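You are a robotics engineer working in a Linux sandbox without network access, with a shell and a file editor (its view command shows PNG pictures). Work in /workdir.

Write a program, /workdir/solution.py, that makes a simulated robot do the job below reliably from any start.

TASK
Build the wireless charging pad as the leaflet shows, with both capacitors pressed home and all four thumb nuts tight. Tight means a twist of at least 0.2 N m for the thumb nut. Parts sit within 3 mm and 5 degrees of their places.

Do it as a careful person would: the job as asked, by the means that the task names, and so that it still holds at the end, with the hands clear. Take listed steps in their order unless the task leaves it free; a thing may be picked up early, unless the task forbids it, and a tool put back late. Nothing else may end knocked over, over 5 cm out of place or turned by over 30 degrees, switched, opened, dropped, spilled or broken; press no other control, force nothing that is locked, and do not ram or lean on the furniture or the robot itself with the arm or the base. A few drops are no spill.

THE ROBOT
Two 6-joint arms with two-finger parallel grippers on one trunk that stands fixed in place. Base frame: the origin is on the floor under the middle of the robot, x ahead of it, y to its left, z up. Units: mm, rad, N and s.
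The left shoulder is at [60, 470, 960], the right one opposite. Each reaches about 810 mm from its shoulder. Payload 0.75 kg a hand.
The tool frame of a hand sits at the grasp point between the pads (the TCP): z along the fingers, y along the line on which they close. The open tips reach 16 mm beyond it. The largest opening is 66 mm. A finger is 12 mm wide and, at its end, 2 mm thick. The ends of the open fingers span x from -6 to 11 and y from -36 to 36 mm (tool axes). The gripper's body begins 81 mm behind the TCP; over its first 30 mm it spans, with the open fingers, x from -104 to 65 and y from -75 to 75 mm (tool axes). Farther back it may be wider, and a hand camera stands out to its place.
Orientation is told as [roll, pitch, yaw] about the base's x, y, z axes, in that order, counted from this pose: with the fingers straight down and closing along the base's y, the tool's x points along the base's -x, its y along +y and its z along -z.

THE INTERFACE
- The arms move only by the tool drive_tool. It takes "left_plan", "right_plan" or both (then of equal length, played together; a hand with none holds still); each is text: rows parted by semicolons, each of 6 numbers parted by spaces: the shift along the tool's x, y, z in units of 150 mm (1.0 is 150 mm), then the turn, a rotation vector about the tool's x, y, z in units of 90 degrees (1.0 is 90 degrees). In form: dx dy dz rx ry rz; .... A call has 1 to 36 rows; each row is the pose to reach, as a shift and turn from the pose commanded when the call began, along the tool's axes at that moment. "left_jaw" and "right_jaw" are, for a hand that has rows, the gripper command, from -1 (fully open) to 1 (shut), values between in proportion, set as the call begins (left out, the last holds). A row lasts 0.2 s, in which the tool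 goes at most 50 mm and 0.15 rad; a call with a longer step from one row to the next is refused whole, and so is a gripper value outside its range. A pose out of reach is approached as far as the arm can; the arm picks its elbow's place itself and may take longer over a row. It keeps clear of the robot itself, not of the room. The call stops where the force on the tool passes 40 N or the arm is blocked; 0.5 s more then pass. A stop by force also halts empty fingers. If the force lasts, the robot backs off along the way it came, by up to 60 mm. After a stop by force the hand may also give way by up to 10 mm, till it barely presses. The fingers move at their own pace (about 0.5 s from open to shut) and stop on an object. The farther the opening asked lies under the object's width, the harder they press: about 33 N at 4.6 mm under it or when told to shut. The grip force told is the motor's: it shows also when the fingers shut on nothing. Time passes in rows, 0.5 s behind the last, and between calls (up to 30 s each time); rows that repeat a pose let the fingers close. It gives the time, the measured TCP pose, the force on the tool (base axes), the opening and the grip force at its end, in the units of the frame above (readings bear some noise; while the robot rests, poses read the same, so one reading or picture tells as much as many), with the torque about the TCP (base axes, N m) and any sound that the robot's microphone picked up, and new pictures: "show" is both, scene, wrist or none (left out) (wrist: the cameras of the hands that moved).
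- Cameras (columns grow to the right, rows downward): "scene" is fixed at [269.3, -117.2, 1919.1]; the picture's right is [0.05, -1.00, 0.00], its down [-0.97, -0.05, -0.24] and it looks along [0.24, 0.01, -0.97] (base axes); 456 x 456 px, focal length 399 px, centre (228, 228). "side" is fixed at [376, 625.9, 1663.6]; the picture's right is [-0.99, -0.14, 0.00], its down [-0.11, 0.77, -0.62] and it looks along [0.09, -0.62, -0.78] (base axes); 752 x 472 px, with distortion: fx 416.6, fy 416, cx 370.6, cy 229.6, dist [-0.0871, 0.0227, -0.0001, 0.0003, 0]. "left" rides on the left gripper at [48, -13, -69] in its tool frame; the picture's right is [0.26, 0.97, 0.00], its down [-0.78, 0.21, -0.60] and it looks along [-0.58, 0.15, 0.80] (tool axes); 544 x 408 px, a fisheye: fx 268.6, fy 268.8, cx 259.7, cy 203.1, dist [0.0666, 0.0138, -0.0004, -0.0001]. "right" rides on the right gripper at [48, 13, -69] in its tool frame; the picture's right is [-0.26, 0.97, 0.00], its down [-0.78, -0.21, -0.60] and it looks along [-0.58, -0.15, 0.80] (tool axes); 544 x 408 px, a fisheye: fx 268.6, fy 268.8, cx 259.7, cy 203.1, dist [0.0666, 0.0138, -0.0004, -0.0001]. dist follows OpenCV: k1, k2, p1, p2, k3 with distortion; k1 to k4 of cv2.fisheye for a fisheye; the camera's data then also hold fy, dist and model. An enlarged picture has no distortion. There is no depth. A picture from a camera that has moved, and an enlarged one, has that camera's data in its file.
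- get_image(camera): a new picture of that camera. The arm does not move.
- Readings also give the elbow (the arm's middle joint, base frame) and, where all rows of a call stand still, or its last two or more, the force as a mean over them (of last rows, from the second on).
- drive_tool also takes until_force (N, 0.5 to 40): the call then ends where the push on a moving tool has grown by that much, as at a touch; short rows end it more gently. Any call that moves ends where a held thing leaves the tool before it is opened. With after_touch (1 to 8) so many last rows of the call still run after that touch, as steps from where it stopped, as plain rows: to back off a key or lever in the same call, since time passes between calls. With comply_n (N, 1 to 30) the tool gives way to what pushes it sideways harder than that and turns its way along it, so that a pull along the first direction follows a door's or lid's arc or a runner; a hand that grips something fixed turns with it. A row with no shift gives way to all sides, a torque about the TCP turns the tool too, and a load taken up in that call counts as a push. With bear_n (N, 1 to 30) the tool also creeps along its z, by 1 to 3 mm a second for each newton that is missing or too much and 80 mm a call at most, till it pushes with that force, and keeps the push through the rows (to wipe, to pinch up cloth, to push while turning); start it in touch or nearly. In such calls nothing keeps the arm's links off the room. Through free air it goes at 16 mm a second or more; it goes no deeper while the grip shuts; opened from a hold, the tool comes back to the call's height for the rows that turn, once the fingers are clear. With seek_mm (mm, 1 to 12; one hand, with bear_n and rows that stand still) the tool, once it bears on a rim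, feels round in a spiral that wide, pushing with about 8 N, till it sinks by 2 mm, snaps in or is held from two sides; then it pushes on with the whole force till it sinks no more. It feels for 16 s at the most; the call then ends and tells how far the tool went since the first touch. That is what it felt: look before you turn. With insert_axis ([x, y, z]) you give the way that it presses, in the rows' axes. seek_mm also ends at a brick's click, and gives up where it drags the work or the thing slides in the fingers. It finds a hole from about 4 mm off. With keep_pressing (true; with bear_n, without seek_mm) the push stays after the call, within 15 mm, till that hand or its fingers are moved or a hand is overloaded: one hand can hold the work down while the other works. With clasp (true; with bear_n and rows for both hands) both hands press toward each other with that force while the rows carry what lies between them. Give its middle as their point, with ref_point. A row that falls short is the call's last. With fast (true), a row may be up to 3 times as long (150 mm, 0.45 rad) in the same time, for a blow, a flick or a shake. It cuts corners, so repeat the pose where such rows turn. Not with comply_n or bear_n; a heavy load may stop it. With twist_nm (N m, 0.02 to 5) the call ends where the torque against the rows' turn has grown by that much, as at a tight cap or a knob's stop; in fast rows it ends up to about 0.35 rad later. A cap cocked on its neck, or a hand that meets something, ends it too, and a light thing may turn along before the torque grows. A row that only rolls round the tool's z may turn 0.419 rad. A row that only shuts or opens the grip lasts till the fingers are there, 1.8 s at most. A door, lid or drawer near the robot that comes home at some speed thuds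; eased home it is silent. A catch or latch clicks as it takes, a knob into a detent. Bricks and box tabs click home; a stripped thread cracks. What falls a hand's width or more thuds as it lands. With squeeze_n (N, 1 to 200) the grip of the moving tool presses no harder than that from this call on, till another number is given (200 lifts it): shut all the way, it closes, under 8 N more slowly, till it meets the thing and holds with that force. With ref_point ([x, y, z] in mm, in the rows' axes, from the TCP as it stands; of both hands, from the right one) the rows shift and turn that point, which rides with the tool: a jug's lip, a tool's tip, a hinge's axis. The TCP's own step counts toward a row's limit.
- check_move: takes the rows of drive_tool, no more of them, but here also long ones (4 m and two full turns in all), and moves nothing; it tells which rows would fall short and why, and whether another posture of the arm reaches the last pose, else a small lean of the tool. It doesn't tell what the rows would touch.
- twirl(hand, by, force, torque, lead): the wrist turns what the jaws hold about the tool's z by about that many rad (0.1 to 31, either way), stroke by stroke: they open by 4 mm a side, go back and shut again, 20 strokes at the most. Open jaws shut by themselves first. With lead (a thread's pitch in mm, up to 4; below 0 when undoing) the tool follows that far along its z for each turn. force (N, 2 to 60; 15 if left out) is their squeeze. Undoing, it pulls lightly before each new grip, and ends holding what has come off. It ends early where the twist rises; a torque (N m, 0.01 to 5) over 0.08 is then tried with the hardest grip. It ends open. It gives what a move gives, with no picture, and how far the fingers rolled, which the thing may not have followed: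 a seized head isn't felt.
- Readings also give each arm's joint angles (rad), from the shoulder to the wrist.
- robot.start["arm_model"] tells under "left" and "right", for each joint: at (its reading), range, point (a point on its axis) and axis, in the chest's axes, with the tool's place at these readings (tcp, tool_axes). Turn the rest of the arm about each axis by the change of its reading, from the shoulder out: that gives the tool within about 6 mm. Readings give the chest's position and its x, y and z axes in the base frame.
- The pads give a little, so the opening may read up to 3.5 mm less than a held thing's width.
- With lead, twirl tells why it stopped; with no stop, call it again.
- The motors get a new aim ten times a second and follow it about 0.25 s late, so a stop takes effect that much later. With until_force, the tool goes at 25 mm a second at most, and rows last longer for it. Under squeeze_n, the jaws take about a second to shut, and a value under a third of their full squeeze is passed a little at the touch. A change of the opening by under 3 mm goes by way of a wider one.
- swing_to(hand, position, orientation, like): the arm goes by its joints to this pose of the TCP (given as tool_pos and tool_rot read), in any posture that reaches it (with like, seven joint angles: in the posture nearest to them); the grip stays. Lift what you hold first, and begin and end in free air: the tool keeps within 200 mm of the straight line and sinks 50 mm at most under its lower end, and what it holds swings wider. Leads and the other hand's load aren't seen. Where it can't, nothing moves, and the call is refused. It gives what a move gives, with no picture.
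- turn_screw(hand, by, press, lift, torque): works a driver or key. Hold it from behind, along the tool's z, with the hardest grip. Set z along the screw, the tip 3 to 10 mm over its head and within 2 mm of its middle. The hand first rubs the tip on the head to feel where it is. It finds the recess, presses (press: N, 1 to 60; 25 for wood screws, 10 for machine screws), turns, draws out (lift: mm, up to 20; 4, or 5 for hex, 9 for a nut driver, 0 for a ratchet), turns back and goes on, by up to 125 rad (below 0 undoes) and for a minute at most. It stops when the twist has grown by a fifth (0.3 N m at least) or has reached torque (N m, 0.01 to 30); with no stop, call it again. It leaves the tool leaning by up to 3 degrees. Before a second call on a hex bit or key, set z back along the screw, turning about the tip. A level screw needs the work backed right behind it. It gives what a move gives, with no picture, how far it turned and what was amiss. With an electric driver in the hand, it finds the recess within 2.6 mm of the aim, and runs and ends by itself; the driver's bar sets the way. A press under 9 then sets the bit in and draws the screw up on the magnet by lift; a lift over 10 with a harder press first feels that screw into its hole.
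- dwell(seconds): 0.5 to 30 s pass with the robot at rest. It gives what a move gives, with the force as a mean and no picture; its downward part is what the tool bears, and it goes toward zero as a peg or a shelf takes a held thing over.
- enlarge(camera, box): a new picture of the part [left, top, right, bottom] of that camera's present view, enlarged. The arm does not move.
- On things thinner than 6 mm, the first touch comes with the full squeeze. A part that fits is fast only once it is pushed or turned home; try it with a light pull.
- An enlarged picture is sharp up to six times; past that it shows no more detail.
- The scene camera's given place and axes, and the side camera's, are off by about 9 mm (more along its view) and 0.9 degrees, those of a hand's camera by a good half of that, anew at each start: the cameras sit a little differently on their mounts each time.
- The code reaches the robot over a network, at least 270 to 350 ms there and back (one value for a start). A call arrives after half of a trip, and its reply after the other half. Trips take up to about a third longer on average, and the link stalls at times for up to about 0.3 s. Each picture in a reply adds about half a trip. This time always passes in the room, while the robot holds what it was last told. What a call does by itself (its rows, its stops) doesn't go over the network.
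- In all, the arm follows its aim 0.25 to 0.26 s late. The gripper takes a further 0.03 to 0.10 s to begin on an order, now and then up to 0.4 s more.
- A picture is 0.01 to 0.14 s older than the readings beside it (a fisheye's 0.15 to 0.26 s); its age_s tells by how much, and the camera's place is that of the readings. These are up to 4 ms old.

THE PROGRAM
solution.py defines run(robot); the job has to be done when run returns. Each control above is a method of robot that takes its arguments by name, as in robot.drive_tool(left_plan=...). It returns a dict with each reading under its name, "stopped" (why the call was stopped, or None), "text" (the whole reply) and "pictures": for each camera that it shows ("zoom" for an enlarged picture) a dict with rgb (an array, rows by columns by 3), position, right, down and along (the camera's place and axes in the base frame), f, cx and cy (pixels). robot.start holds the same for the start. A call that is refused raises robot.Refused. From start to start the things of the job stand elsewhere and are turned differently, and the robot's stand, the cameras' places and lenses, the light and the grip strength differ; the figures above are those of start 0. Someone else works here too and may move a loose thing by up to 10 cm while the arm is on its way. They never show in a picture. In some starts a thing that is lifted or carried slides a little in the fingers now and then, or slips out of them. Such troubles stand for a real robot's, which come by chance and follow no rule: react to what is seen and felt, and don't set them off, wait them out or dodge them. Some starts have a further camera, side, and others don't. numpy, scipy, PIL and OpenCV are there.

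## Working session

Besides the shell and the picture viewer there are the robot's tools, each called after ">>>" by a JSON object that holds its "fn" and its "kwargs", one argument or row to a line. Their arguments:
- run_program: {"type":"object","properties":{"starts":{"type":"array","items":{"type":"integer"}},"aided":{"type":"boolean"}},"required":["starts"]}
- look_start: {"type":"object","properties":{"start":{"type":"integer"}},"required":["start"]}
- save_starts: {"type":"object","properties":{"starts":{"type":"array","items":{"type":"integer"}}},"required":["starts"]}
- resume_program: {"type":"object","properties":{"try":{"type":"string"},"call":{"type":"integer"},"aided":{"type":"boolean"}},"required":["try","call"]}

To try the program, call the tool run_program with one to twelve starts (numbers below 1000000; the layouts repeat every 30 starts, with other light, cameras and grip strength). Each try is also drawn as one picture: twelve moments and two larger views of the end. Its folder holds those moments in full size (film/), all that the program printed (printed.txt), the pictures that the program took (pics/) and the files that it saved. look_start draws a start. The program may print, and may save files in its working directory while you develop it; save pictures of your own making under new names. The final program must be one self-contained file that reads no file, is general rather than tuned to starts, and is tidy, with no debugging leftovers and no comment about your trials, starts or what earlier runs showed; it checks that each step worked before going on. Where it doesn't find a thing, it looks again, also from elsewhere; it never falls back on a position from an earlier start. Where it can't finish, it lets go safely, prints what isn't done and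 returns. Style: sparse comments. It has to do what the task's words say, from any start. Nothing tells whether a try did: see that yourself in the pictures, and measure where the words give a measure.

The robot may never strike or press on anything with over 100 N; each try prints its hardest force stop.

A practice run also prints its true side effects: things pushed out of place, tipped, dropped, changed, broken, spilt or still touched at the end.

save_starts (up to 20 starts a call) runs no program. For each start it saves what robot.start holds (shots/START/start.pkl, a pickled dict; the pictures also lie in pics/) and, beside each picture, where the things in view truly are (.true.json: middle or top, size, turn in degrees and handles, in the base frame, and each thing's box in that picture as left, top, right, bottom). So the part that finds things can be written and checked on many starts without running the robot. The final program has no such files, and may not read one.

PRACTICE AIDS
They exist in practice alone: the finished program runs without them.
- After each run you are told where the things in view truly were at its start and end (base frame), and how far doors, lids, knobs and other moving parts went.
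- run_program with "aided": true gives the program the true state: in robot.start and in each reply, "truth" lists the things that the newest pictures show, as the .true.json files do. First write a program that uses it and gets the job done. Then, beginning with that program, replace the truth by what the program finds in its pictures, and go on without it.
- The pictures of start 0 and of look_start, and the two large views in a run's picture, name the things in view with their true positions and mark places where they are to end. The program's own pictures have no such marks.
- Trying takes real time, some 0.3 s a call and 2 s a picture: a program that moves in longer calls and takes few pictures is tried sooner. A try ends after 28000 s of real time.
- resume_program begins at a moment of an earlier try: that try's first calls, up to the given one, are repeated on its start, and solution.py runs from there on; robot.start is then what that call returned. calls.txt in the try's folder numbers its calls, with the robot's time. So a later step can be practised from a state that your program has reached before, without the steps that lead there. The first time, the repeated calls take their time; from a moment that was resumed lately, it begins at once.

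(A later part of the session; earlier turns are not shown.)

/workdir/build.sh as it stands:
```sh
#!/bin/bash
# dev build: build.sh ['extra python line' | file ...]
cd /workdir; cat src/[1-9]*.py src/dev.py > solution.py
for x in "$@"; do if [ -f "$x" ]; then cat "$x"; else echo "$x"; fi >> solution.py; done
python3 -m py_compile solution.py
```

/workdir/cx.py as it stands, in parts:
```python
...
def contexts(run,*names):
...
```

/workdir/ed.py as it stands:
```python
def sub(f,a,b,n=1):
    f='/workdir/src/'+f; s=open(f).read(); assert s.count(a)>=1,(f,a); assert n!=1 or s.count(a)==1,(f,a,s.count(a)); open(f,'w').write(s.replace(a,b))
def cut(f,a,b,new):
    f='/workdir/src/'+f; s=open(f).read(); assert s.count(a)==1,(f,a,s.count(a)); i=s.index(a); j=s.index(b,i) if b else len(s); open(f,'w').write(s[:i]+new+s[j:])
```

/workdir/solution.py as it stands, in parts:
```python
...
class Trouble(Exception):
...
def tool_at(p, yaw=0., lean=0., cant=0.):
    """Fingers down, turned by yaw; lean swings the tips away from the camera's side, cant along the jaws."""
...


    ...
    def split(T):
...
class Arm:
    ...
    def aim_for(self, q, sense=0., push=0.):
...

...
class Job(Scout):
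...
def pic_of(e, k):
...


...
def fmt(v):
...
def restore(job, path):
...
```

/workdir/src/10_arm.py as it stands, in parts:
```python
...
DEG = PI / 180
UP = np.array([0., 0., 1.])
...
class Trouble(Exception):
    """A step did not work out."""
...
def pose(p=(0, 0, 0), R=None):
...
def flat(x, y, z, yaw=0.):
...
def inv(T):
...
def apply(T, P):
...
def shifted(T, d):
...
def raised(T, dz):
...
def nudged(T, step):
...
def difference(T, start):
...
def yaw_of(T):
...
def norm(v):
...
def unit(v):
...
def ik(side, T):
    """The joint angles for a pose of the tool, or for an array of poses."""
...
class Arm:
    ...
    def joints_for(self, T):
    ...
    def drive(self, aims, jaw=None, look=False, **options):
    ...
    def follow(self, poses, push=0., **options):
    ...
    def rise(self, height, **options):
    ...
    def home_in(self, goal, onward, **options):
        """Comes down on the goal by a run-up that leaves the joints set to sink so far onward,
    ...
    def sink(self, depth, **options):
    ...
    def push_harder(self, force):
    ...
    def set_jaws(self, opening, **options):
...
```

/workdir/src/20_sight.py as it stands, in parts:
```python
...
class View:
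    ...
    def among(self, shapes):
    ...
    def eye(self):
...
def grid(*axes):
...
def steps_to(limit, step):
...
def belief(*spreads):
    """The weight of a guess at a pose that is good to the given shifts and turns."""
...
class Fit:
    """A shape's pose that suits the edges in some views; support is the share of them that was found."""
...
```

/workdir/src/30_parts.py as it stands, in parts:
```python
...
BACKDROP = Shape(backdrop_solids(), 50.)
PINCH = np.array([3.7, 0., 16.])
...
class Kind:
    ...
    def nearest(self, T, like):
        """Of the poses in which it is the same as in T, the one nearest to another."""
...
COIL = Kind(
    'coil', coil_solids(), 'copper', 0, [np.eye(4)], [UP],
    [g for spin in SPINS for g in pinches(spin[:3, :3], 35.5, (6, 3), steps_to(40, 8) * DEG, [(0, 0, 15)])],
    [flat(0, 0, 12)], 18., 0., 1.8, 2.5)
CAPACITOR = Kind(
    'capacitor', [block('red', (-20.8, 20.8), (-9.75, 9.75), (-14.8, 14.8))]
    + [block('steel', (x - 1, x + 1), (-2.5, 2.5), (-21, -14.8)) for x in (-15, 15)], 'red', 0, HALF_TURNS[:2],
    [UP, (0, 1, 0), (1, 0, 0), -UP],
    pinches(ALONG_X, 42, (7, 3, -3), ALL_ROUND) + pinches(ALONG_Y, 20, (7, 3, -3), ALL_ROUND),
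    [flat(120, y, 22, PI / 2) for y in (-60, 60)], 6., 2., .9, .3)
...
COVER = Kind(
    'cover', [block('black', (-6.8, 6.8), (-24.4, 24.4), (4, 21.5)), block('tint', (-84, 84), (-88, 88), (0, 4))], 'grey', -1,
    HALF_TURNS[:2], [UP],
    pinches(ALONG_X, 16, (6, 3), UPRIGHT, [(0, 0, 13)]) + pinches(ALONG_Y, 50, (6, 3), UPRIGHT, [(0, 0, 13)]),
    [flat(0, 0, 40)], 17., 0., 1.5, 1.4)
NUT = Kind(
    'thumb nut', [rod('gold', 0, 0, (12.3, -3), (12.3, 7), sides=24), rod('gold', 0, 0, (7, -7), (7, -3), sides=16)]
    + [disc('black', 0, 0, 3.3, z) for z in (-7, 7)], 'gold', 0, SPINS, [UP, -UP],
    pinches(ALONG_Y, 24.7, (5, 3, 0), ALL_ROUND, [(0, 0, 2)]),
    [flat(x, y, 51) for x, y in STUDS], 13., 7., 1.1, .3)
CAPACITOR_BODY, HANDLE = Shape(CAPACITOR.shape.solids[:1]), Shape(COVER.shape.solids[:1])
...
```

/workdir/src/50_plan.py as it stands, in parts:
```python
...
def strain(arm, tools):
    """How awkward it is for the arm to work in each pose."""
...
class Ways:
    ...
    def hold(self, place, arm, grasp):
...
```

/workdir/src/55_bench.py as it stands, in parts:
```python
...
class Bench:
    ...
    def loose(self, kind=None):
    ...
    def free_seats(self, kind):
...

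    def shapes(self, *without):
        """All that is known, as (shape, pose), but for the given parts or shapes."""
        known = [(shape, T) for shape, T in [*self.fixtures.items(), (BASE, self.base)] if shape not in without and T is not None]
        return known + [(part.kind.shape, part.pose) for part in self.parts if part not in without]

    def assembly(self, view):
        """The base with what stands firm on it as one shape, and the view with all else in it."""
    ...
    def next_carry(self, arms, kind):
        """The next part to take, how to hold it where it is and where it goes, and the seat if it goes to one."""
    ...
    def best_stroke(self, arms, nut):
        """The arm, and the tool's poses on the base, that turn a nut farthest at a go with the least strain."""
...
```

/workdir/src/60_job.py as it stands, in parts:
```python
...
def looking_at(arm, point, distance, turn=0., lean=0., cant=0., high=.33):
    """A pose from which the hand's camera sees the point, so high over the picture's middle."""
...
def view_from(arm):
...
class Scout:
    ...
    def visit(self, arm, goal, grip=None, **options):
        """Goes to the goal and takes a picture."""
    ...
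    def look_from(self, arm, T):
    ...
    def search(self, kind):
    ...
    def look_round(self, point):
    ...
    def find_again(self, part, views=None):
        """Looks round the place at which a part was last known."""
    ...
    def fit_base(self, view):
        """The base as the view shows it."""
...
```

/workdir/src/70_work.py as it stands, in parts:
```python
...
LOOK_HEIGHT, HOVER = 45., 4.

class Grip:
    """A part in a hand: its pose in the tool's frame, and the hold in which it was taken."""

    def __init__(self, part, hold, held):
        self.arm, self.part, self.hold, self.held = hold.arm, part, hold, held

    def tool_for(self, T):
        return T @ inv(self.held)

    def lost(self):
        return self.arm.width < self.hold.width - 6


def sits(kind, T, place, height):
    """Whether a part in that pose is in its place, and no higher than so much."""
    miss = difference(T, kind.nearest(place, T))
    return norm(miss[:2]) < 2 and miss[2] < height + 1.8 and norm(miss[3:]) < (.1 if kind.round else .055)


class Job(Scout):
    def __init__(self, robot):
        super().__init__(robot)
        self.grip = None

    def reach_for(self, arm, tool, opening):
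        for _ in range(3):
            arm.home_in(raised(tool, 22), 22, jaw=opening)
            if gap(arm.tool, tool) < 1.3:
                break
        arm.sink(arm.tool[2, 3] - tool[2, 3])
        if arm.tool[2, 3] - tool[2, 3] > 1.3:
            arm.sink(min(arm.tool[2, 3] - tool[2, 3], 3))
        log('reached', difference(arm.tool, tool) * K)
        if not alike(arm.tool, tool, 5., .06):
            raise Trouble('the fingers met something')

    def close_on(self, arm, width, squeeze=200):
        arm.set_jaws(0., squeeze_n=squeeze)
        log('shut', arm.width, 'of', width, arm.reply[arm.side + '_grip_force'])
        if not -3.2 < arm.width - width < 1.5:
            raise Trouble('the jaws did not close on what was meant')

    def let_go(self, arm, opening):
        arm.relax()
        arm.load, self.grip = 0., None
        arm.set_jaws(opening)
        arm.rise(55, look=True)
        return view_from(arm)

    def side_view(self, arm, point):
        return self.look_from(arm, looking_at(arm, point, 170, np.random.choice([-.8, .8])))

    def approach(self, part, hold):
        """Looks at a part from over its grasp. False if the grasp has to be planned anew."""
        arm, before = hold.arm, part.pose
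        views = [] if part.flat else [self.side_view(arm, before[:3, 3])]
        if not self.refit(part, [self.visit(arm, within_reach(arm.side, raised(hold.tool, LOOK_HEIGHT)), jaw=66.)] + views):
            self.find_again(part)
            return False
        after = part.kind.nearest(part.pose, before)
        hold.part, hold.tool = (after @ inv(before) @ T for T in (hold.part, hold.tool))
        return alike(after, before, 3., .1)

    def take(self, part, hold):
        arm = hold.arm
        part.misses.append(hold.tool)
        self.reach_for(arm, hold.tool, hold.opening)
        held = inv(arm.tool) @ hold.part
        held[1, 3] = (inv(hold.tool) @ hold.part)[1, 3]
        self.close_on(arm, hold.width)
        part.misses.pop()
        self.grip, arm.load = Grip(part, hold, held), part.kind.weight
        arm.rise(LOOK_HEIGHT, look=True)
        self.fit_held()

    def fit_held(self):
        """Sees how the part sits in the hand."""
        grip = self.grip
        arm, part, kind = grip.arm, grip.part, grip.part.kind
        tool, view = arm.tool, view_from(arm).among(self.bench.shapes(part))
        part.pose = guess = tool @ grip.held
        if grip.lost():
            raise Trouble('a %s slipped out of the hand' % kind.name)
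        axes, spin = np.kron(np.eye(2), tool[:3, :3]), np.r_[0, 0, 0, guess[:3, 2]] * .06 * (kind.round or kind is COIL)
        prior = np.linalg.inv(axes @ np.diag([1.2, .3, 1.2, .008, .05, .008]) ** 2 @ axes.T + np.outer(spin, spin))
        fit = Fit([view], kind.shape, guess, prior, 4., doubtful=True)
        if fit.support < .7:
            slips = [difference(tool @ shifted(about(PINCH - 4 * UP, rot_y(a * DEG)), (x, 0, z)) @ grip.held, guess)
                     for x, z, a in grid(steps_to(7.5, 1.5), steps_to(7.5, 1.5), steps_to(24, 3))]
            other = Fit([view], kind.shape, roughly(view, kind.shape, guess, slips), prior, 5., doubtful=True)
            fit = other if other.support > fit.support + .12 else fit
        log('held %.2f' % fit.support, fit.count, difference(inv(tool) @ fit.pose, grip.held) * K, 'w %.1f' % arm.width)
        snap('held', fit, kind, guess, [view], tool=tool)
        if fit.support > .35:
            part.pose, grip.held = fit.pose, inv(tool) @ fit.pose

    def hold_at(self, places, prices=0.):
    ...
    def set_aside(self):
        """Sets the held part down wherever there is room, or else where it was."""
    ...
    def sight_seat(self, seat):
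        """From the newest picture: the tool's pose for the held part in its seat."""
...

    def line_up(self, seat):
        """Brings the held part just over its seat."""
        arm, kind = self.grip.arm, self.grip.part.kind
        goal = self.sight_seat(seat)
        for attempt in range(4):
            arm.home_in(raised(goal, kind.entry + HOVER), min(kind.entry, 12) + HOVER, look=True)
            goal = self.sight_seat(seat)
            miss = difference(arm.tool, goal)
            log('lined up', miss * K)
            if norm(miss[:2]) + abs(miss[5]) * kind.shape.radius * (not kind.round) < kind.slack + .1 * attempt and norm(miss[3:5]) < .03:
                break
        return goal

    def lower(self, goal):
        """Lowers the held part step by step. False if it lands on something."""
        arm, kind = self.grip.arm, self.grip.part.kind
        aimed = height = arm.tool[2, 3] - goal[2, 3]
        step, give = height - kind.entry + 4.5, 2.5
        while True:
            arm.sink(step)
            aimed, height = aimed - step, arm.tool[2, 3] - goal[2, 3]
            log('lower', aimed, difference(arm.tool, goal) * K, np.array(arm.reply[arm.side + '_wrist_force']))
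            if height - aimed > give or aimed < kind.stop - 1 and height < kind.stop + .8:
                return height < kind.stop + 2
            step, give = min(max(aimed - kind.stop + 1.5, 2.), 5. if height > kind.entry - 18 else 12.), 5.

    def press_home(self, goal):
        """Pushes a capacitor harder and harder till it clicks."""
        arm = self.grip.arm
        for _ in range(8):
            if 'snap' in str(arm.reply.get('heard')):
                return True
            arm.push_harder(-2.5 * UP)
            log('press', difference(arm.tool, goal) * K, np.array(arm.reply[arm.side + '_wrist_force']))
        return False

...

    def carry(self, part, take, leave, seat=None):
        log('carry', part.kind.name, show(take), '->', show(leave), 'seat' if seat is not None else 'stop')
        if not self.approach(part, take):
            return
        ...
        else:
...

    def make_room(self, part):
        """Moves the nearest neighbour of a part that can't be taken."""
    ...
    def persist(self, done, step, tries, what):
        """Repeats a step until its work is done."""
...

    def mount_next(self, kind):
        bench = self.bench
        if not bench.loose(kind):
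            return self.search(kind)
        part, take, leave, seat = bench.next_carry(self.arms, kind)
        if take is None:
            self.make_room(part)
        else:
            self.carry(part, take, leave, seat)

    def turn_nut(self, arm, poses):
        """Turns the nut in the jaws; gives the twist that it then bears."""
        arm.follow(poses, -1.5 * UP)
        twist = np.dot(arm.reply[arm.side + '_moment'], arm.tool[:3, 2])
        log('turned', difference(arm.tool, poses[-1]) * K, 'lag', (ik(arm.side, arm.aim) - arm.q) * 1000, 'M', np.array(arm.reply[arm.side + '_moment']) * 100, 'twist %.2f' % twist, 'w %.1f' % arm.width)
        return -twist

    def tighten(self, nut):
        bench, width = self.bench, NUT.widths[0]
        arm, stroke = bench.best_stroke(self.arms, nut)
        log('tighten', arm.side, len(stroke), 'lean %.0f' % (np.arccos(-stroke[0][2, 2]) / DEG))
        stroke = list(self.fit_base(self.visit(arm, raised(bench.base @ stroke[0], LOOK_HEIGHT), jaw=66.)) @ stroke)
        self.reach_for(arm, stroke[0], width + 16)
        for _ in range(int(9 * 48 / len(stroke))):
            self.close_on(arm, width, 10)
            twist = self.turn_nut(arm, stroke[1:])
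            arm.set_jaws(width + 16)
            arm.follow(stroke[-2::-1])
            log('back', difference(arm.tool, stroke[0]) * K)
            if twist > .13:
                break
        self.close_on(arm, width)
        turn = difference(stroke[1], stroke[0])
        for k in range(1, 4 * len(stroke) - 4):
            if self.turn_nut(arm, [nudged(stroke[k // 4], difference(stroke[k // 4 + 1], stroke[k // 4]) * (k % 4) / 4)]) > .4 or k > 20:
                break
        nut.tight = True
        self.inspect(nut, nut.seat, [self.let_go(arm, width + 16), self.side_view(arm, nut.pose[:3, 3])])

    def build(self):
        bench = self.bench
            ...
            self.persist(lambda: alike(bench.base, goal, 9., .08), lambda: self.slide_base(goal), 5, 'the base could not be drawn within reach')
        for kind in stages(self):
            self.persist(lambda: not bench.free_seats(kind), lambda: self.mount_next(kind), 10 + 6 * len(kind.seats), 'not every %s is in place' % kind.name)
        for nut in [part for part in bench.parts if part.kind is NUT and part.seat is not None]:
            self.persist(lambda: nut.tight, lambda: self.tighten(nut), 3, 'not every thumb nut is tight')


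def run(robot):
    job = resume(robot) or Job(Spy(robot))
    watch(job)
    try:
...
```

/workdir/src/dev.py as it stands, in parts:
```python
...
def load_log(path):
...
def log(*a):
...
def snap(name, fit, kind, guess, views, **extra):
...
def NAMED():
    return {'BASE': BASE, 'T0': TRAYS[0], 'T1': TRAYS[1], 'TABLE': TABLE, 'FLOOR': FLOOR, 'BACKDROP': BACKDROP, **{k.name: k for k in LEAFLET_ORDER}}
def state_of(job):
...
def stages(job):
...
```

View /workdir/v/a.png

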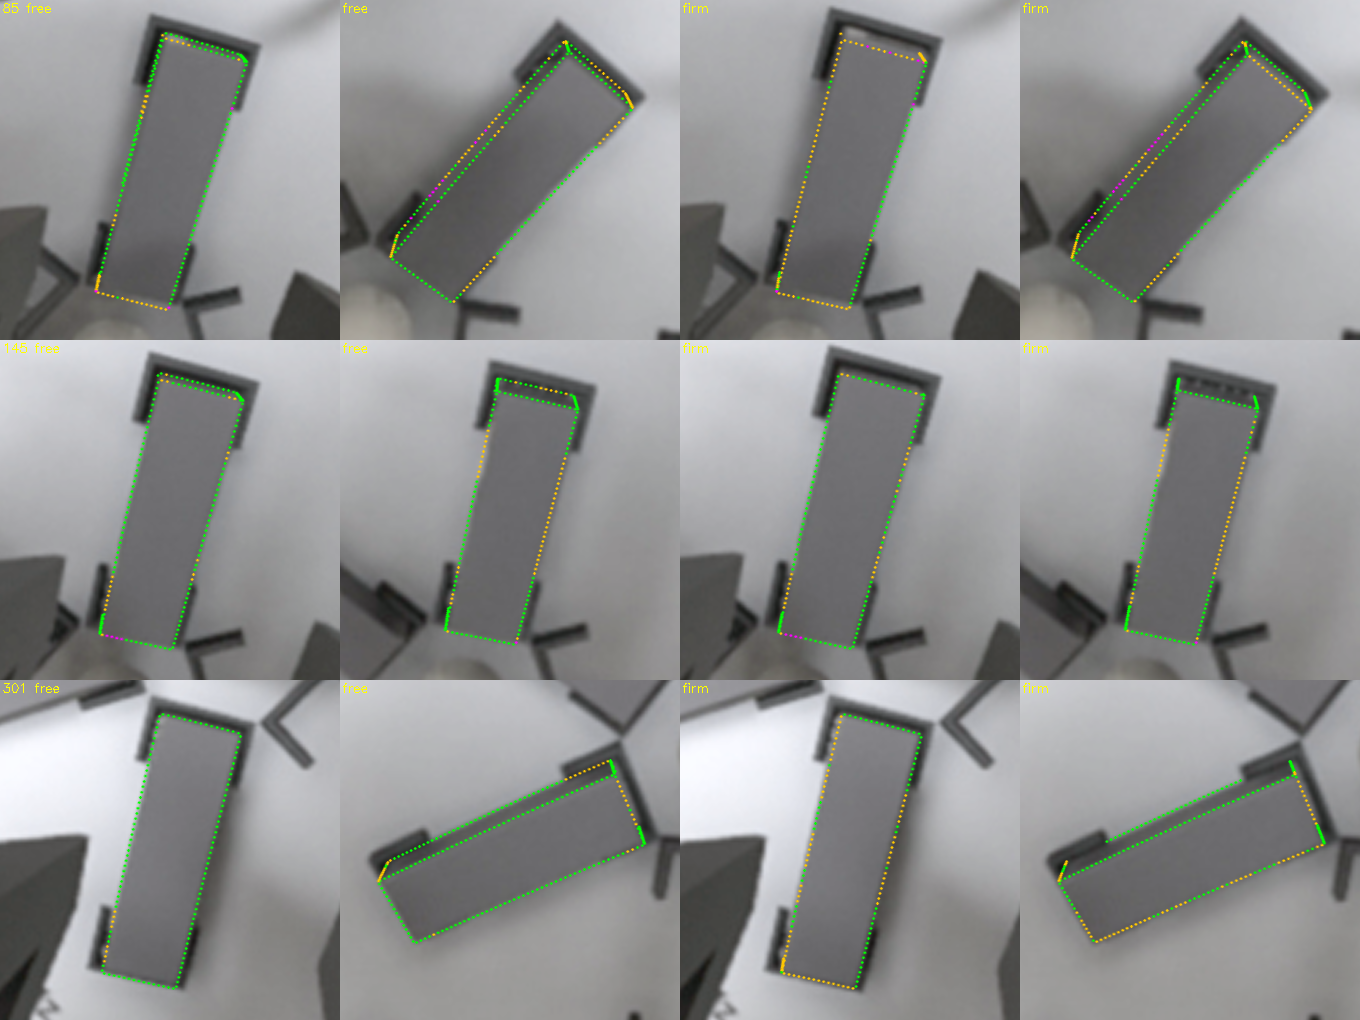

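```bash
cd /workdir; python3 - <<'E'
import sys; sys.path.insert(0,'/workdir')
from ed import *
f='70_work.py'
cut(f,"class Grip:","def sits(",'''class Grip:
    """A part in a hand: the hold in which it was taken, its pose in the tool's frame, and by how much the camera misjudges that."""

    def __init__(self, part, hold, held):
        self.arm, self.part, self.hold, self.held, self.skew = hold.arm, part, hold, held, np.eye(4)

    def tool_for(self, T):
        return T @ inv(self.held)

    def lost(self):
        return self.arm.width < self.hold.width - 6

    def learn_skew(self, fit, eye):
        """While the part still rests, its height and pitch are better known than they can be seen."""
        tool = self.arm.tool
        sight, pitch = np.r_[unit(apply(tool, PINCH) - eye), 0, 0, 0], np.r_[0, 0, 0, tool[:3, 1]]
        doubt, known = np.linalg.inv(fit.weight) + np.outer(sight, sight) + np.outer(pitch, pitch) * 1e-4, np.array([np.r_[UP, 0, 0, 0], pitch])
        miss = known @ difference(self.hold.part, fit.pose)
        if abs(miss[0]) < 3 and abs(miss[1]) < .04:
            step = doubt @ known.T @ np.linalg.solve(known @ doubt @ known.T + np.diag([.3, .003]) ** 2, miss)
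            self.skew = inv(tool) @ nudged(fit.pose, step) @ inv(fit.pose) @ tool
            log('skew', miss * (1, 57.3), step * K)


class Target:
    """Where a seat truly lies, about the place at which it is seen, going by the tries that missed it."""

    SPOTS = grid(steps_to(2.7, .3), steps_to(2.7, .3), [0])

    def __init__(self, slack):
        self.slack, self.odds = slack, np.exp(-(self.SPOTS ** 2).sum(1) / .8)

    def missed_at(self, miss):
        self.odds *= np.clip(np.linalg.norm(self.SPOTS[:, :2] - miss[:2], axis=1) / self.slack - .35, .1, 1)

    def best(self):
        distances = np.linalg.norm(self.SPOTS - self.SPOTS[:, None], axis=2)
        return self.SPOTS[(np.exp(-(distances / self.slack) ** 2) @ self.odds).argmax()]


''')
cut(f,"    def close_on(","    def let_go(",'''    def close_on(self, arm, width, squeeze=200, **options):
        arm.set_jaws(0., squeeze_n=squeeze, **options)
        log('shut', arm.width, 'of', width, arm.reply[arm.side + '_grip_force'])
        if not -3.2 < arm.width - width < 1.5:
            raise Trouble('the jaws did not close on what was meant')

''')
cut(f,"    def side_view(","    def approach(",'''    def side_view(self, arm, point, tool):
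        """A look at the point from well aside of where the camera is with the tool in that pose."""
        poses = np.array([looking_at(arm, point, 175, turn, high=0.) for turn in steps_to(2.1, .3)])
        sights = unit((np.array([tool, *poses]) @ arm.mount)[:, :3, 3] - point)
        roll = np.abs(arm.joints_for(poses)[:, 5] - arm.joints_for(tool)[5])
        return self.look_from(arm, poses[(strain(arm, poses) + 12 * np.maximum(sights[1:] @ sights[0], .78) + .3 * roll).argmin()])

''')
sub(f,"self.side_view(arm, before[:3, 3])","self.side_view(arm, before[:3, 3], raised(hold.tool, LOOK_HEIGHT))")
cut(f,"        self.close_on(arm, hold.width)\n        part.misses.pop()","        axes, spin =",'''        self.close_on(arm, hold.width, look=True)
        part.misses.pop()
        self.grip = Grip(part, hold, held)
        self.fit_held(resting=part.flat)
        arm.load = part.kind.weight
        arm.rise(LOOK_HEIGHT)
        self.check_grip()

    def check_grip(self):
        grip = self.grip
        if grip.lost():
            raise Trouble('a %s slipped out of the hand' % grip.part.kind.name)
        grip.part.pose = grip.arm.tool @ grip.held

    def fit_held(self, resting=False):
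        """Sees how the part sits in the hand."""
        self.check_grip()
        grip = self.grip
        arm, part, kind, seen = grip.arm, grip.part, grip.part.kind, inv(grip.skew) @ grip.held
        tool, view, guess = arm.tool, view_from(arm).among(self.bench.shapes(part)), arm.tool @ seen
''')
sub(f,"(x, 0, z)) @ grip.held, guess)","(x, 0, z)) @ seen, guess)")
sub(f,"difference(inv(tool) @ fit.pose, grip.held) * K, 'w","difference(inv(tool) @ fit.pose, seen) * K, 'w")
sub(f,"""            part.pose, grip.held = fit.pose, inv(tool) @ fit.pose
""","""            if resting:
                grip.learn_skew(fit, view.eye)
            grip.held = grip.skew @ inv(tool) @ fit.pose
            part.pose = tool @ grip.held
""")
cut(f,"    def line_up(","    def lower(",'''    def line_up(self, seat, offset):
        """Brings the held part just over its seat."""
        arm, kind = self.grip.arm, self.grip.part.kind
        goal = self.sight_seat(seat)
        for attempt in range(4):
            arm.home_in(shifted(goal, offset + UP * (kind.entry + HOVER)), min(kind.entry, 12) + HOVER, look=True)
            goal = self.sight_seat(seat)
            miss = difference(arm.tool, shifted(goal, offset))
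            log('lined up', offset[:2], miss * K)
            if norm(miss[:2]) + abs(miss[5]) * kind.shape.radius * (not kind.round) < kind.slack + .1 * attempt and norm(miss[3:5]) < .03:
                break
        return goal

''')
cut(f,"    def press_home(","    def carry(",'''    def press_home(self):
        """Pushes a capacitor harder and harder till it clicks."""
        arm = self.grip.arm
        for _ in range(8):
            if not arm.clicked:
                arm.push_harder(-2.5 * UP)
                log('press', arm.tool[:3, 3], np.array(arm.reply[arm.side + '_wrist_force']))
        return arm.clicked

    def seat(self, hold, seat):
        """Puts the held part in its seat and looks whether it is."""
        grip, bench = self.grip, self.bench
        arm, part, kind = grip.arm, grip.part, grip.part.kind
        turned, target = seat @ kind.nearest(np.eye(4), inv(bench.base @ seat) @ hold.part), Target(kind.slack)
        self.visit(arm, raised(grip.tool_for(bench.base @ turned), kind.entry + HOVER + 25), grip)
        arm.clicked = False
        for _ in range(10):
            goal = self.line_up(turned, target.best())
            entered, miss = self.lower(goal)
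            if entered and not arm.clicked:
                arm.drive([arm.aim], look=True)
                goal = self.sight_seat(turned)
                log('in', difference(part.pose, goal @ grip.held) * K)
                entered = sits(kind, part.pose, goal @ grip.held, kind.stop) and (kind is not CAPACITOR or self.press_home())
            if entered:
                part.pose, part.flat = arm.tool @ grip.held, False
                return self.inspect(part, seat, self.let_go(arm, hold.opening))
            target.missed_at(miss)
            arm.rise(goal[2, 3] + kind.entry + HOVER + 18 - arm.tool[2, 3], look=True)
        self.set_aside()

    def seen_in(self, part, seat, views):
        """The part's pose on the base if the views show it in the seat, else None."""
        bench, kind = self.bench, part.kind
        views = [view.among(bench.shapes(part)) for view in views]
        for view in views:
            view.camera = bench.base @ inv(view.base) @ view.camera
        place, height = bench.base @ seat, kind.stop * (kind is NUT and not part.tight)
        guess = raised(kind.nearest(place, part.pose), height)
        fits = [Fit(views, kind.shape, guess, belief(2, 2, 3, .06, .06, .06), reach, doubtful=True) for reach in (3., 6.)]
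        fit = max(fits, key=lambda fit: fit.support + .04 * sits(kind, fit.pose, place, height))
        log('inspect', kind.name, '%.2f' % fit.support, fit.count, difference(fit.pose, kind.nearest(place, fit.pose)) * K)
        snap('inspect', fit, kind, guess, views)
        return inv(bench.base) @ fit.pose if fit.support > .4 and sits(kind, fit.pose, place, height) else None

    def inspect(self, part, seat, view):
        """Counts the part as in its seat if that view and others show it there."""
        bench, point, views = self.bench, part.pose[:3, 3], [view]
        for look in (lambda: [self.side_view(view.arm, point, view.arm.tool)], lambda: self.look_round(point)):
            views += look()
            for view in views:
                view.base = self.fit_base(view)
            found = self.seen_in(part, seat, views)
            if found is not None:
                part.seat = flat(*found[:2, 3], seat[2, 3], yaw_of(found)) if part.kind in (COIL, COVER) else seat
                part.pose, bench.just_found = bench.base @ part.seat, False
                return
        self.find_again(part, views[2:])

''')
cut(f,"    def lower(","    def press_home(",'''    def lower(self, goal):
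        """Lowers the held part step by step. Tells whether it went in, and how far off it was as it met the seat."""
        arm, kind = self.grip.arm, self.grip.part.kind
        aimed = height = arm.tool[2, 3] - goal[2, 3]
        step, give, miss = height - kind.entry + 4.5, 2.5, difference(arm.tool, goal)
        while True:
            arm.sink(step)
            aimed, height = aimed - step, arm.tool[2, 3] - goal[2, 3]
            log('lower', aimed, difference(arm.tool, goal) * K, np.array(arm.reply[arm.side + '_wrist_force']))
            if height - aimed > give or aimed < kind.stop - 1 and height < kind.stop + .8 or arm.clicked:
                return height < kind.stop + 2 or arm.clicked, miss
            step, give = min(max(aimed - kind.stop + 1.5, 2.), 6. if height > kind.entry - 18 else 14.), 5.

''')
cut(f,"    def mount_next(","    def build(",'''    def mount_next(self, kind):
        bench = self.bench
        slack = [part for part in bench.parts if part.kind is NUT and part.seat is not None and not part.tight]
        if slack:
            return self.tighten(slack[0])
        if not bench.loose(kind):
            return self.search(kind)
        part, take, leave, seat = bench.next_carry(self.arms, kind)
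        if take is None:
            self.make_room(part)
        else:
            self.carry(part, take, leave, seat)

    def turn_nut(self, arm, poses, **options):
        """Turns the nut in the jaws; gives the twist that it then bears."""
        arm.follow(poses, **options)
        twist = np.dot(arm.reply[arm.side + '_moment'], arm.tool[:3, 2]) / arm.tool[2, 2]
        log('turned', difference(arm.tool, poses[-1]) * K, 'lag', (ik(arm.side, arm.aim) - arm.q) * 1000, 'M', np.array(arm.reply[arm.side + '_moment']) * 100,
            'F', np.array(arm.reply[arm.side + '_wrist_force']), 'twist %.2f' % twist, 'w %.1f g %.0f' % (arm.width, arm.reply[arm.side + '_grip_force']))
        return twist

    def nut_height(self, nut, view, height):
        """The base as the view shows it, and how high the nut stands over its seat."""
        base = self.fit_base(view)
        guess = raised(base @ nut.seat, height)
        view = view.among(self.bench.shapes(nut))
        fit = Fit([view], NUT.shape, guess, belief(.05, .05, 3, .002, .002, .002), 6., doubtful=True)
        log('nut %.2f' % fit.support, fit.count, difference(fit.pose, base @ nut.seat) * K)
        snap('nut', fit, NUT, guess, [view])
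        return base, fit.pose[2, 3] - (base @ nut.seat)[2, 3]

    def tighten(self, nut):
        bench, width = self.bench, NUT.widths[0]
        arm, stroke = bench.best_stroke(self.arms, nut)
        log('tighten', arm.side, len(stroke), 'lean %.0f' % (np.arccos(-stroke[0][2, 2]) / DEG))
        base, height = self.nut_height(nut, self.visit(arm, raised(bench.base @ stroke[0], LOOK_HEIGHT), jaw=66.), NUT.stop)
        self.reach_for(arm, base @ stroke[0], width + 14)
        for count in range(int(10 * 48 / len(stroke))):
            poses = list(base @ stroke)
            twist = self.turn_nut(arm, poses[:1] * 4 + [raised(T, -k / 24) for k, T in enumerate(poses)], jaw=width - 2.6)
            arm.follow(poses[-1:] * 3 + poses[:0:-2] + poses[:1], jaw=width + 14, fast=True, look=count % 3 == 0)
            log('back', count, difference(arm.tool, poses[0]) * K)
            if count % 3 == 0:
                base, height = self.nut_height(nut, view_from(arm), height)
            if twist > .13:
                break
        self.close_on(arm, width)
        for k in range(1, 3 * len(stroke) - 3):
            if self.turn_nut(arm, [base @ nudged(stroke[k // 3], difference(stroke[k // 3 + 1], stroke[k // 3]) * (k % 3) / 3)] * 2) > .4 or k > 18:
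                break
        nut.tight = True
        self.inspect(nut, nut.seat, self.let_go(arm, width + 14))

''')
cut(f,"        for kind in stages(self):","\n\ndef run(",'''        for kind in stages(self):
            self.persist(lambda: bench.complete(kind), lambda: self.mount_next(kind), 10 + 8 * len(kind.seats), 'not every %s is fitted' % kind.name)
''')
sub('55_bench.py',"    def shapes(self, *without):",'''    def complete(self, kind):
        return not self.free_seats(kind) and (kind is not NUT or all(part.tight for part in self.parts if part.kind is NUT))

    def shapes(self, *without):''')
sub('dev.py',"'BACKDROP': BACKDROP,","'BACKDROP': BACKDROP, 'HANDLE': HANDLE,")
E
sed -n '/def inspect/,/def carry/p' src/70_work.py; cat runs/011_start*/out.txt runs/011_start*/printed.txt 2>/dev/null | grep -i -m5 "snap\|pop\|heard"
```

```text
    def inspect(self, part, seat, view):
        """Counts the part as in its seat if that view and others show it there."""
        bench, point, views = self.bench, part.pose[:3, 3], [view]
        for look in (lambda: [self.side_view(view.arm, point, view.arm.tool)], lambda: self.look_round(point)):
            views += look()
            for view in views:
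                view.base = self.fit_base(view)
            found = self.seen_in(part, seat, views)
            if found is not None:
                part.seat = flat(*found[:2, 3], seat[2, 3], yaw_of(found)) if part.kind in (COIL, COVER) else seat
                part.pose, bench.just_found = bench.base @ part.seat, False
                return
        self.find_again(part, views[2:])

    def carry(self, part, take, leave, seat=None):
```

```bash
cd /workdir; export OMP_NUM_THREADS=1; python3 - <<'E'
import sys; sys.path.insert(0,'/workdir')
from ed import *
f='70_work.py'
cut(f,"    def seen_in(","    def carry(",'''    def seen_in(self, part, seat, views):
        """Counts the part as in the seat if the views show it there."""
        bench, kind, bases = self.bench, part.kind, [self.fit_base(view) for view in views]
        views = [view.among(bench.shapes(part)) for view in views]
        for view, base in zip(views, bases):
            view.camera = bench.base @ inv(base) @ view.camera
        place, height = bench.base @ seat, kind.stop * (kind is NUT and not part.tight)
        guess = raised(kind.nearest(place, part.pose), height)
        fits = [Fit(views, kind.shape, guess, belief(2, 2, 3, .06, .06, .06), reach, doubtful=True) for reach in (3., 6.)]
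        fit = max(fits, key=lambda fit: fit.support + .04 * sits(kind, fit.pose, place, height))
        log('inspect', kind.name, '%.2f' % fit.support, fit.count, difference(fit.pose, kind.nearest(place, fit.pose)) * K)
        snap('inspect', fit, kind, guess, views)
        if fit.support < .4 or not sits(kind, fit.pose, place, height):
            return False
        found = inv(bench.base) @ fit.pose
        part.seat = flat(*found[:2, 3], seat[2, 3], yaw_of(found)) if kind in (COIL, COVER) else seat
        part.pose, bench.just_found = bench.base @ part.seat, False
        return True

    def inspect(self, part, seat, view):
        views = [view, self.side_view(view.arm, part.pose[:3, 3], view.arm.tool)]
        if not self.seen_in(part, seat, views):
            more = self.look_round(part.pose[:3, 3])
            if not self.seen_in(part, seat, views + more):
                self.find_again(part, more)

''')
sub(f,"        self.inspect(nut, nut.seat, self.let_go(arm, width + 14))\n","        self.seen_in(nut, nut.seat, [self.let_go(arm, width + 14), self.side_view(arm, nut.pose[:3, 3], arm.tool)])\n")
E
cat > t.py <<'E'
exec(open('cx.py').read())
S={}
for f in sorted(glob.glob('runs/0[01]*/log.pkl')):
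    if os.path.getsize(f)>3e7: continue
    for e in load_log(f):
        if e['r'].get('heard'): S.setdefault(repr(e['r']['heard']),[]).append(f[5:-8]+':%d'%e['n'])
for k,v in S.items(): print(k,len(v),v[:4])
E
python3 t.py
```

```text
Traceback (most recent call last):
  File "/workdir/t.py", line 6, in <module>
    if e['r'].get('heard'): S.setdefault(repr(e['r']['heard']),[]).append(f[5:-8]+':%d'%e['n'])
       ~^^^^^
TypeError: list indices must be integers or slices, not str
```

```bash
cd /workdir; export OMP_NUM_THREADS=1; sed -i "s/if e\['r'\].get('heard')/if isinstance(e,dict) and e['r'].get('heard')/" t.py; python3 t.py
```

```text
'snap' 2 ['011_start14:50', '011_start20:56']
'pop' 2 ['011_start14:54', '011_start20:60']
```

```bash
cd /workdir; export OMP_NUM_THREADS=1; cat > lint.py <<'E'
import ast,sys,builtins,symtable,collections
src=open(sys.argv[1] if len(sys.argv)>1 else 'solution.py').read(); tree=ast.parse(src); top=symtable.symtable(src,'s','exec')
G={s.get_name() for s in top.get_symbols() if s.is_assigned() or s.is_imported() or s.is_namespace()}|set(dir(builtins))
def walk(t):
    for s in t.get_symbols():
        if s.is_global() and s.is_referenced() and s.get_name() not in G: print('undefined',t.get_name(),s.get_name())
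        if t.get_type()=='function' and s.is_local() and not s.is_referenced() and not s.get_name().startswith(('_','.')) and s.get_name()!='self' and not any(s.get_name() in [x.get_name() for x in c.get_symbols() if x.is_free()] for c in t.get_children()): print('unused local',t.get_name(),s.get_name())
    for c in t.get_children(): walk(c)
walk(top)
used=collections.Counter([n.id for n in ast.walk(tree) if isinstance(n,ast.Name) and isinstance(n.ctx,ast.Load)]+[n.attr for n in ast.walk(tree) if isinstance(n,ast.Attribute) and isinstance(n.ctx,ast.Load)])
defs=[n.name for n in ast.walk(tree) if isinstance(n,(ast.FunctionDef,ast.ClassDef))]+[n.attr for n in ast.walk(tree) if isinstance(n,ast.Attribute) and isinstance(n.ctx,ast.Store)]+[s.get_name() for s in top.get_symbols() if s.is_assigned()]
print('never used:',sorted({d for d in defs if not used[d] and not d.startswith('__')}))
own={n.attr for n in ast.walk(tree) if isinstance(n,ast.Attribute) and isinstance(n.value,ast.Name) and n.value.id in('self','arm','bench','grip','part','kind','hold','fit','view','nut','job','target')}
print('unknown attrs:',sorted(own-set(defs)-{t.id for n in ast.walk(tree) if isinstance(n,ast.Assign) for t in n.targets if isinstance(t,ast.Name)}))
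E
./build.sh 'STAGES=[LEAFLET_ORDER,[SPACER,COVER,NUT]]' 'CAP=1750'; python3 lint.py
cat > t.py <<'E'
exec(open('cx.py').read())
class Fake:
    Refused=KeyError
    def __init__(s,run):
        L=load_log(f'runs/{run}/log.pkl'); s.start=dict(L[0]['r']); s.start['pictures']={k:pic_of(L[0],k) for k in s.start['pictures']}
    def drive_tool(s,**k):
        R=np.array([r.split() for r in (k.get('left_plan') or k['right_plan']).split(';')],float); print((R[:,:3]*150).round(1).tolist()); return s.start
job=restore(Job(Fake('020_start2')),'runs/020_start2/snaps/state0216.pkl'); b=job.bench
a=job.arms[1]; a.bias={1:np.zeros(6),-1:np.zeros(6)}
g=tool_at((400,-60,800),.7); a.q=a.joints_for(g); a.aim=a.aim_for(a.q,np.array([1,1,-1,0,0,0])); a.home_in(g,10)
t=Target(1.1)
for k in range(6): x=t.best(); print(x); t.missed_at(x)
job.look_from=lambda arm,T:T
for p,yaw in (((400,-60,760),.7),((460,20,800),.7),((330,-60,800),-.7),((640,-400,750),0)):
    T=tool_at(np.array(p)+(0,0,55),yaw); S=job.side_view(a,np.array(p,float),T); print(a.joints_for(S),a.joints_for(T)[5],np.degrees(np.arccos(unit((S@a.mount)[:3,3]-p)@unit((T@a.mount)[:3,3]-p))),S[:3,3]-p)
C=[c for c in contexts('020_start2','base') if c['n'] in (189,205,223,238)]
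for c in C:
    v=c['views'][0]; v.others=v.others[:1]; t0=time.time(); sh,v=b.assembly(v); f=Fit([v],sh,c['guess'],belief(2,2,1,.005,.005,.02),5.); print(v.veiled,f.support,f.count,fmt(difference(f.pose,c['guess'])*K),time.time()-t0)
E
python3 t.py
```

```text
unused local way at
unused local aims_along push
unused local home_in slant
unused local home_in end
unused local rod x
unused local rod y
unused local rod a
unused local rod grow
unused local placed T
unused local search line
unused local fingers width
unused local fingers wedge
unused local fingers knuckle
unused local fingers root
unused local pinches closing
unused local pinches width
unused local pinches depths
unused local pinches centres
unused local find_fingers arm
unused local settings trunk
unused local find_fixtures guess
unused local sunk relief
unused local tumbled count
unused local finger_points spacing
unused local finger_points z
unused local both_sides points
unused local both_sides opening
unused local loose kind
unused local free_seats taken
unused local shapes without
unused local lane_to goal
unused local lane_to plate
unused local best_stroke step
unused local in_the_way margin
unused local in_the_way relief
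unused local look_round arm
unused local slide_base room
unused local pack names
unused local persistent_id s
never used: ['LAST', '_', 'load_log', 'persistent_id', 'persistent_load', 'pic_of', 'run', 't0', 'tag']
unknown attrs: ['__dict__']
[[-3.2, -2.4, -19.1], [-2.9, -2.7, -24.5], [-2.5, -3.0, -29.8], [1.9, -12.0, -36.5], [1.9, -12.0, -36.5], [1.9, -12.0, -36.5], [2.7, -9.4, -29.2], [3.5, -6.7, -21.9], [4.2, -4.1, -14.6], [5.0, -1.5, -7.3], [4.9, -1.3, -3.3], [4.9, -1.1, 0.7], [4.8, -0.9, 4.7], [4.8, -0.9, 4.7]]
[0. 0. 0.]
[0. 0. 0.]
[0. 0. 0.]
[-0.6 -0.6  0. ]
[0.6 0.6 0. ]
[ 0.9 -0.9  0. ]
[ 0.8  -0.71  1.15 -0.05  1.19 -1.21] 0.24279620853343092 38.26713723684552 [ 10.05 -49.5   73.8 ]
[ 0.81 -0.51  0.67 -0.04  1.32 -1.21] 0.24331253777864678 39.67570209817707 [  3.68 -57.69  68.24]
[ 1.05 -0.92  1.39 -0.05  1.17  0.43] 1.7547471751803305 38.488558267718076 [-46.89 -18.79  73.8 ]
[ 0.04 -0.53  0.83 -0.04  1.32 -1.21] 0.17913254879260496 36.96155266019143 [-26.75 -42.85  73.8 ]
True 0.6174464636989552 700 [-0.1 -0.1 0.2 0.0 -0.0 0.1] 0.07714414596557617
True 0.5949432268337022 700 [-0.3 -0.2 0.3 0.0 -0.0 0.0] 0.07268261909484863
True 0.5580276246365824 700 [-0.4 -2.3 0.8 -0.2 -0.0 0.0] 0.07549619674682617
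True 0.6289663463025744 700 [0.0 0.4 0.6 -0.0 -0.1 0.1] 0.07524943351745605
```

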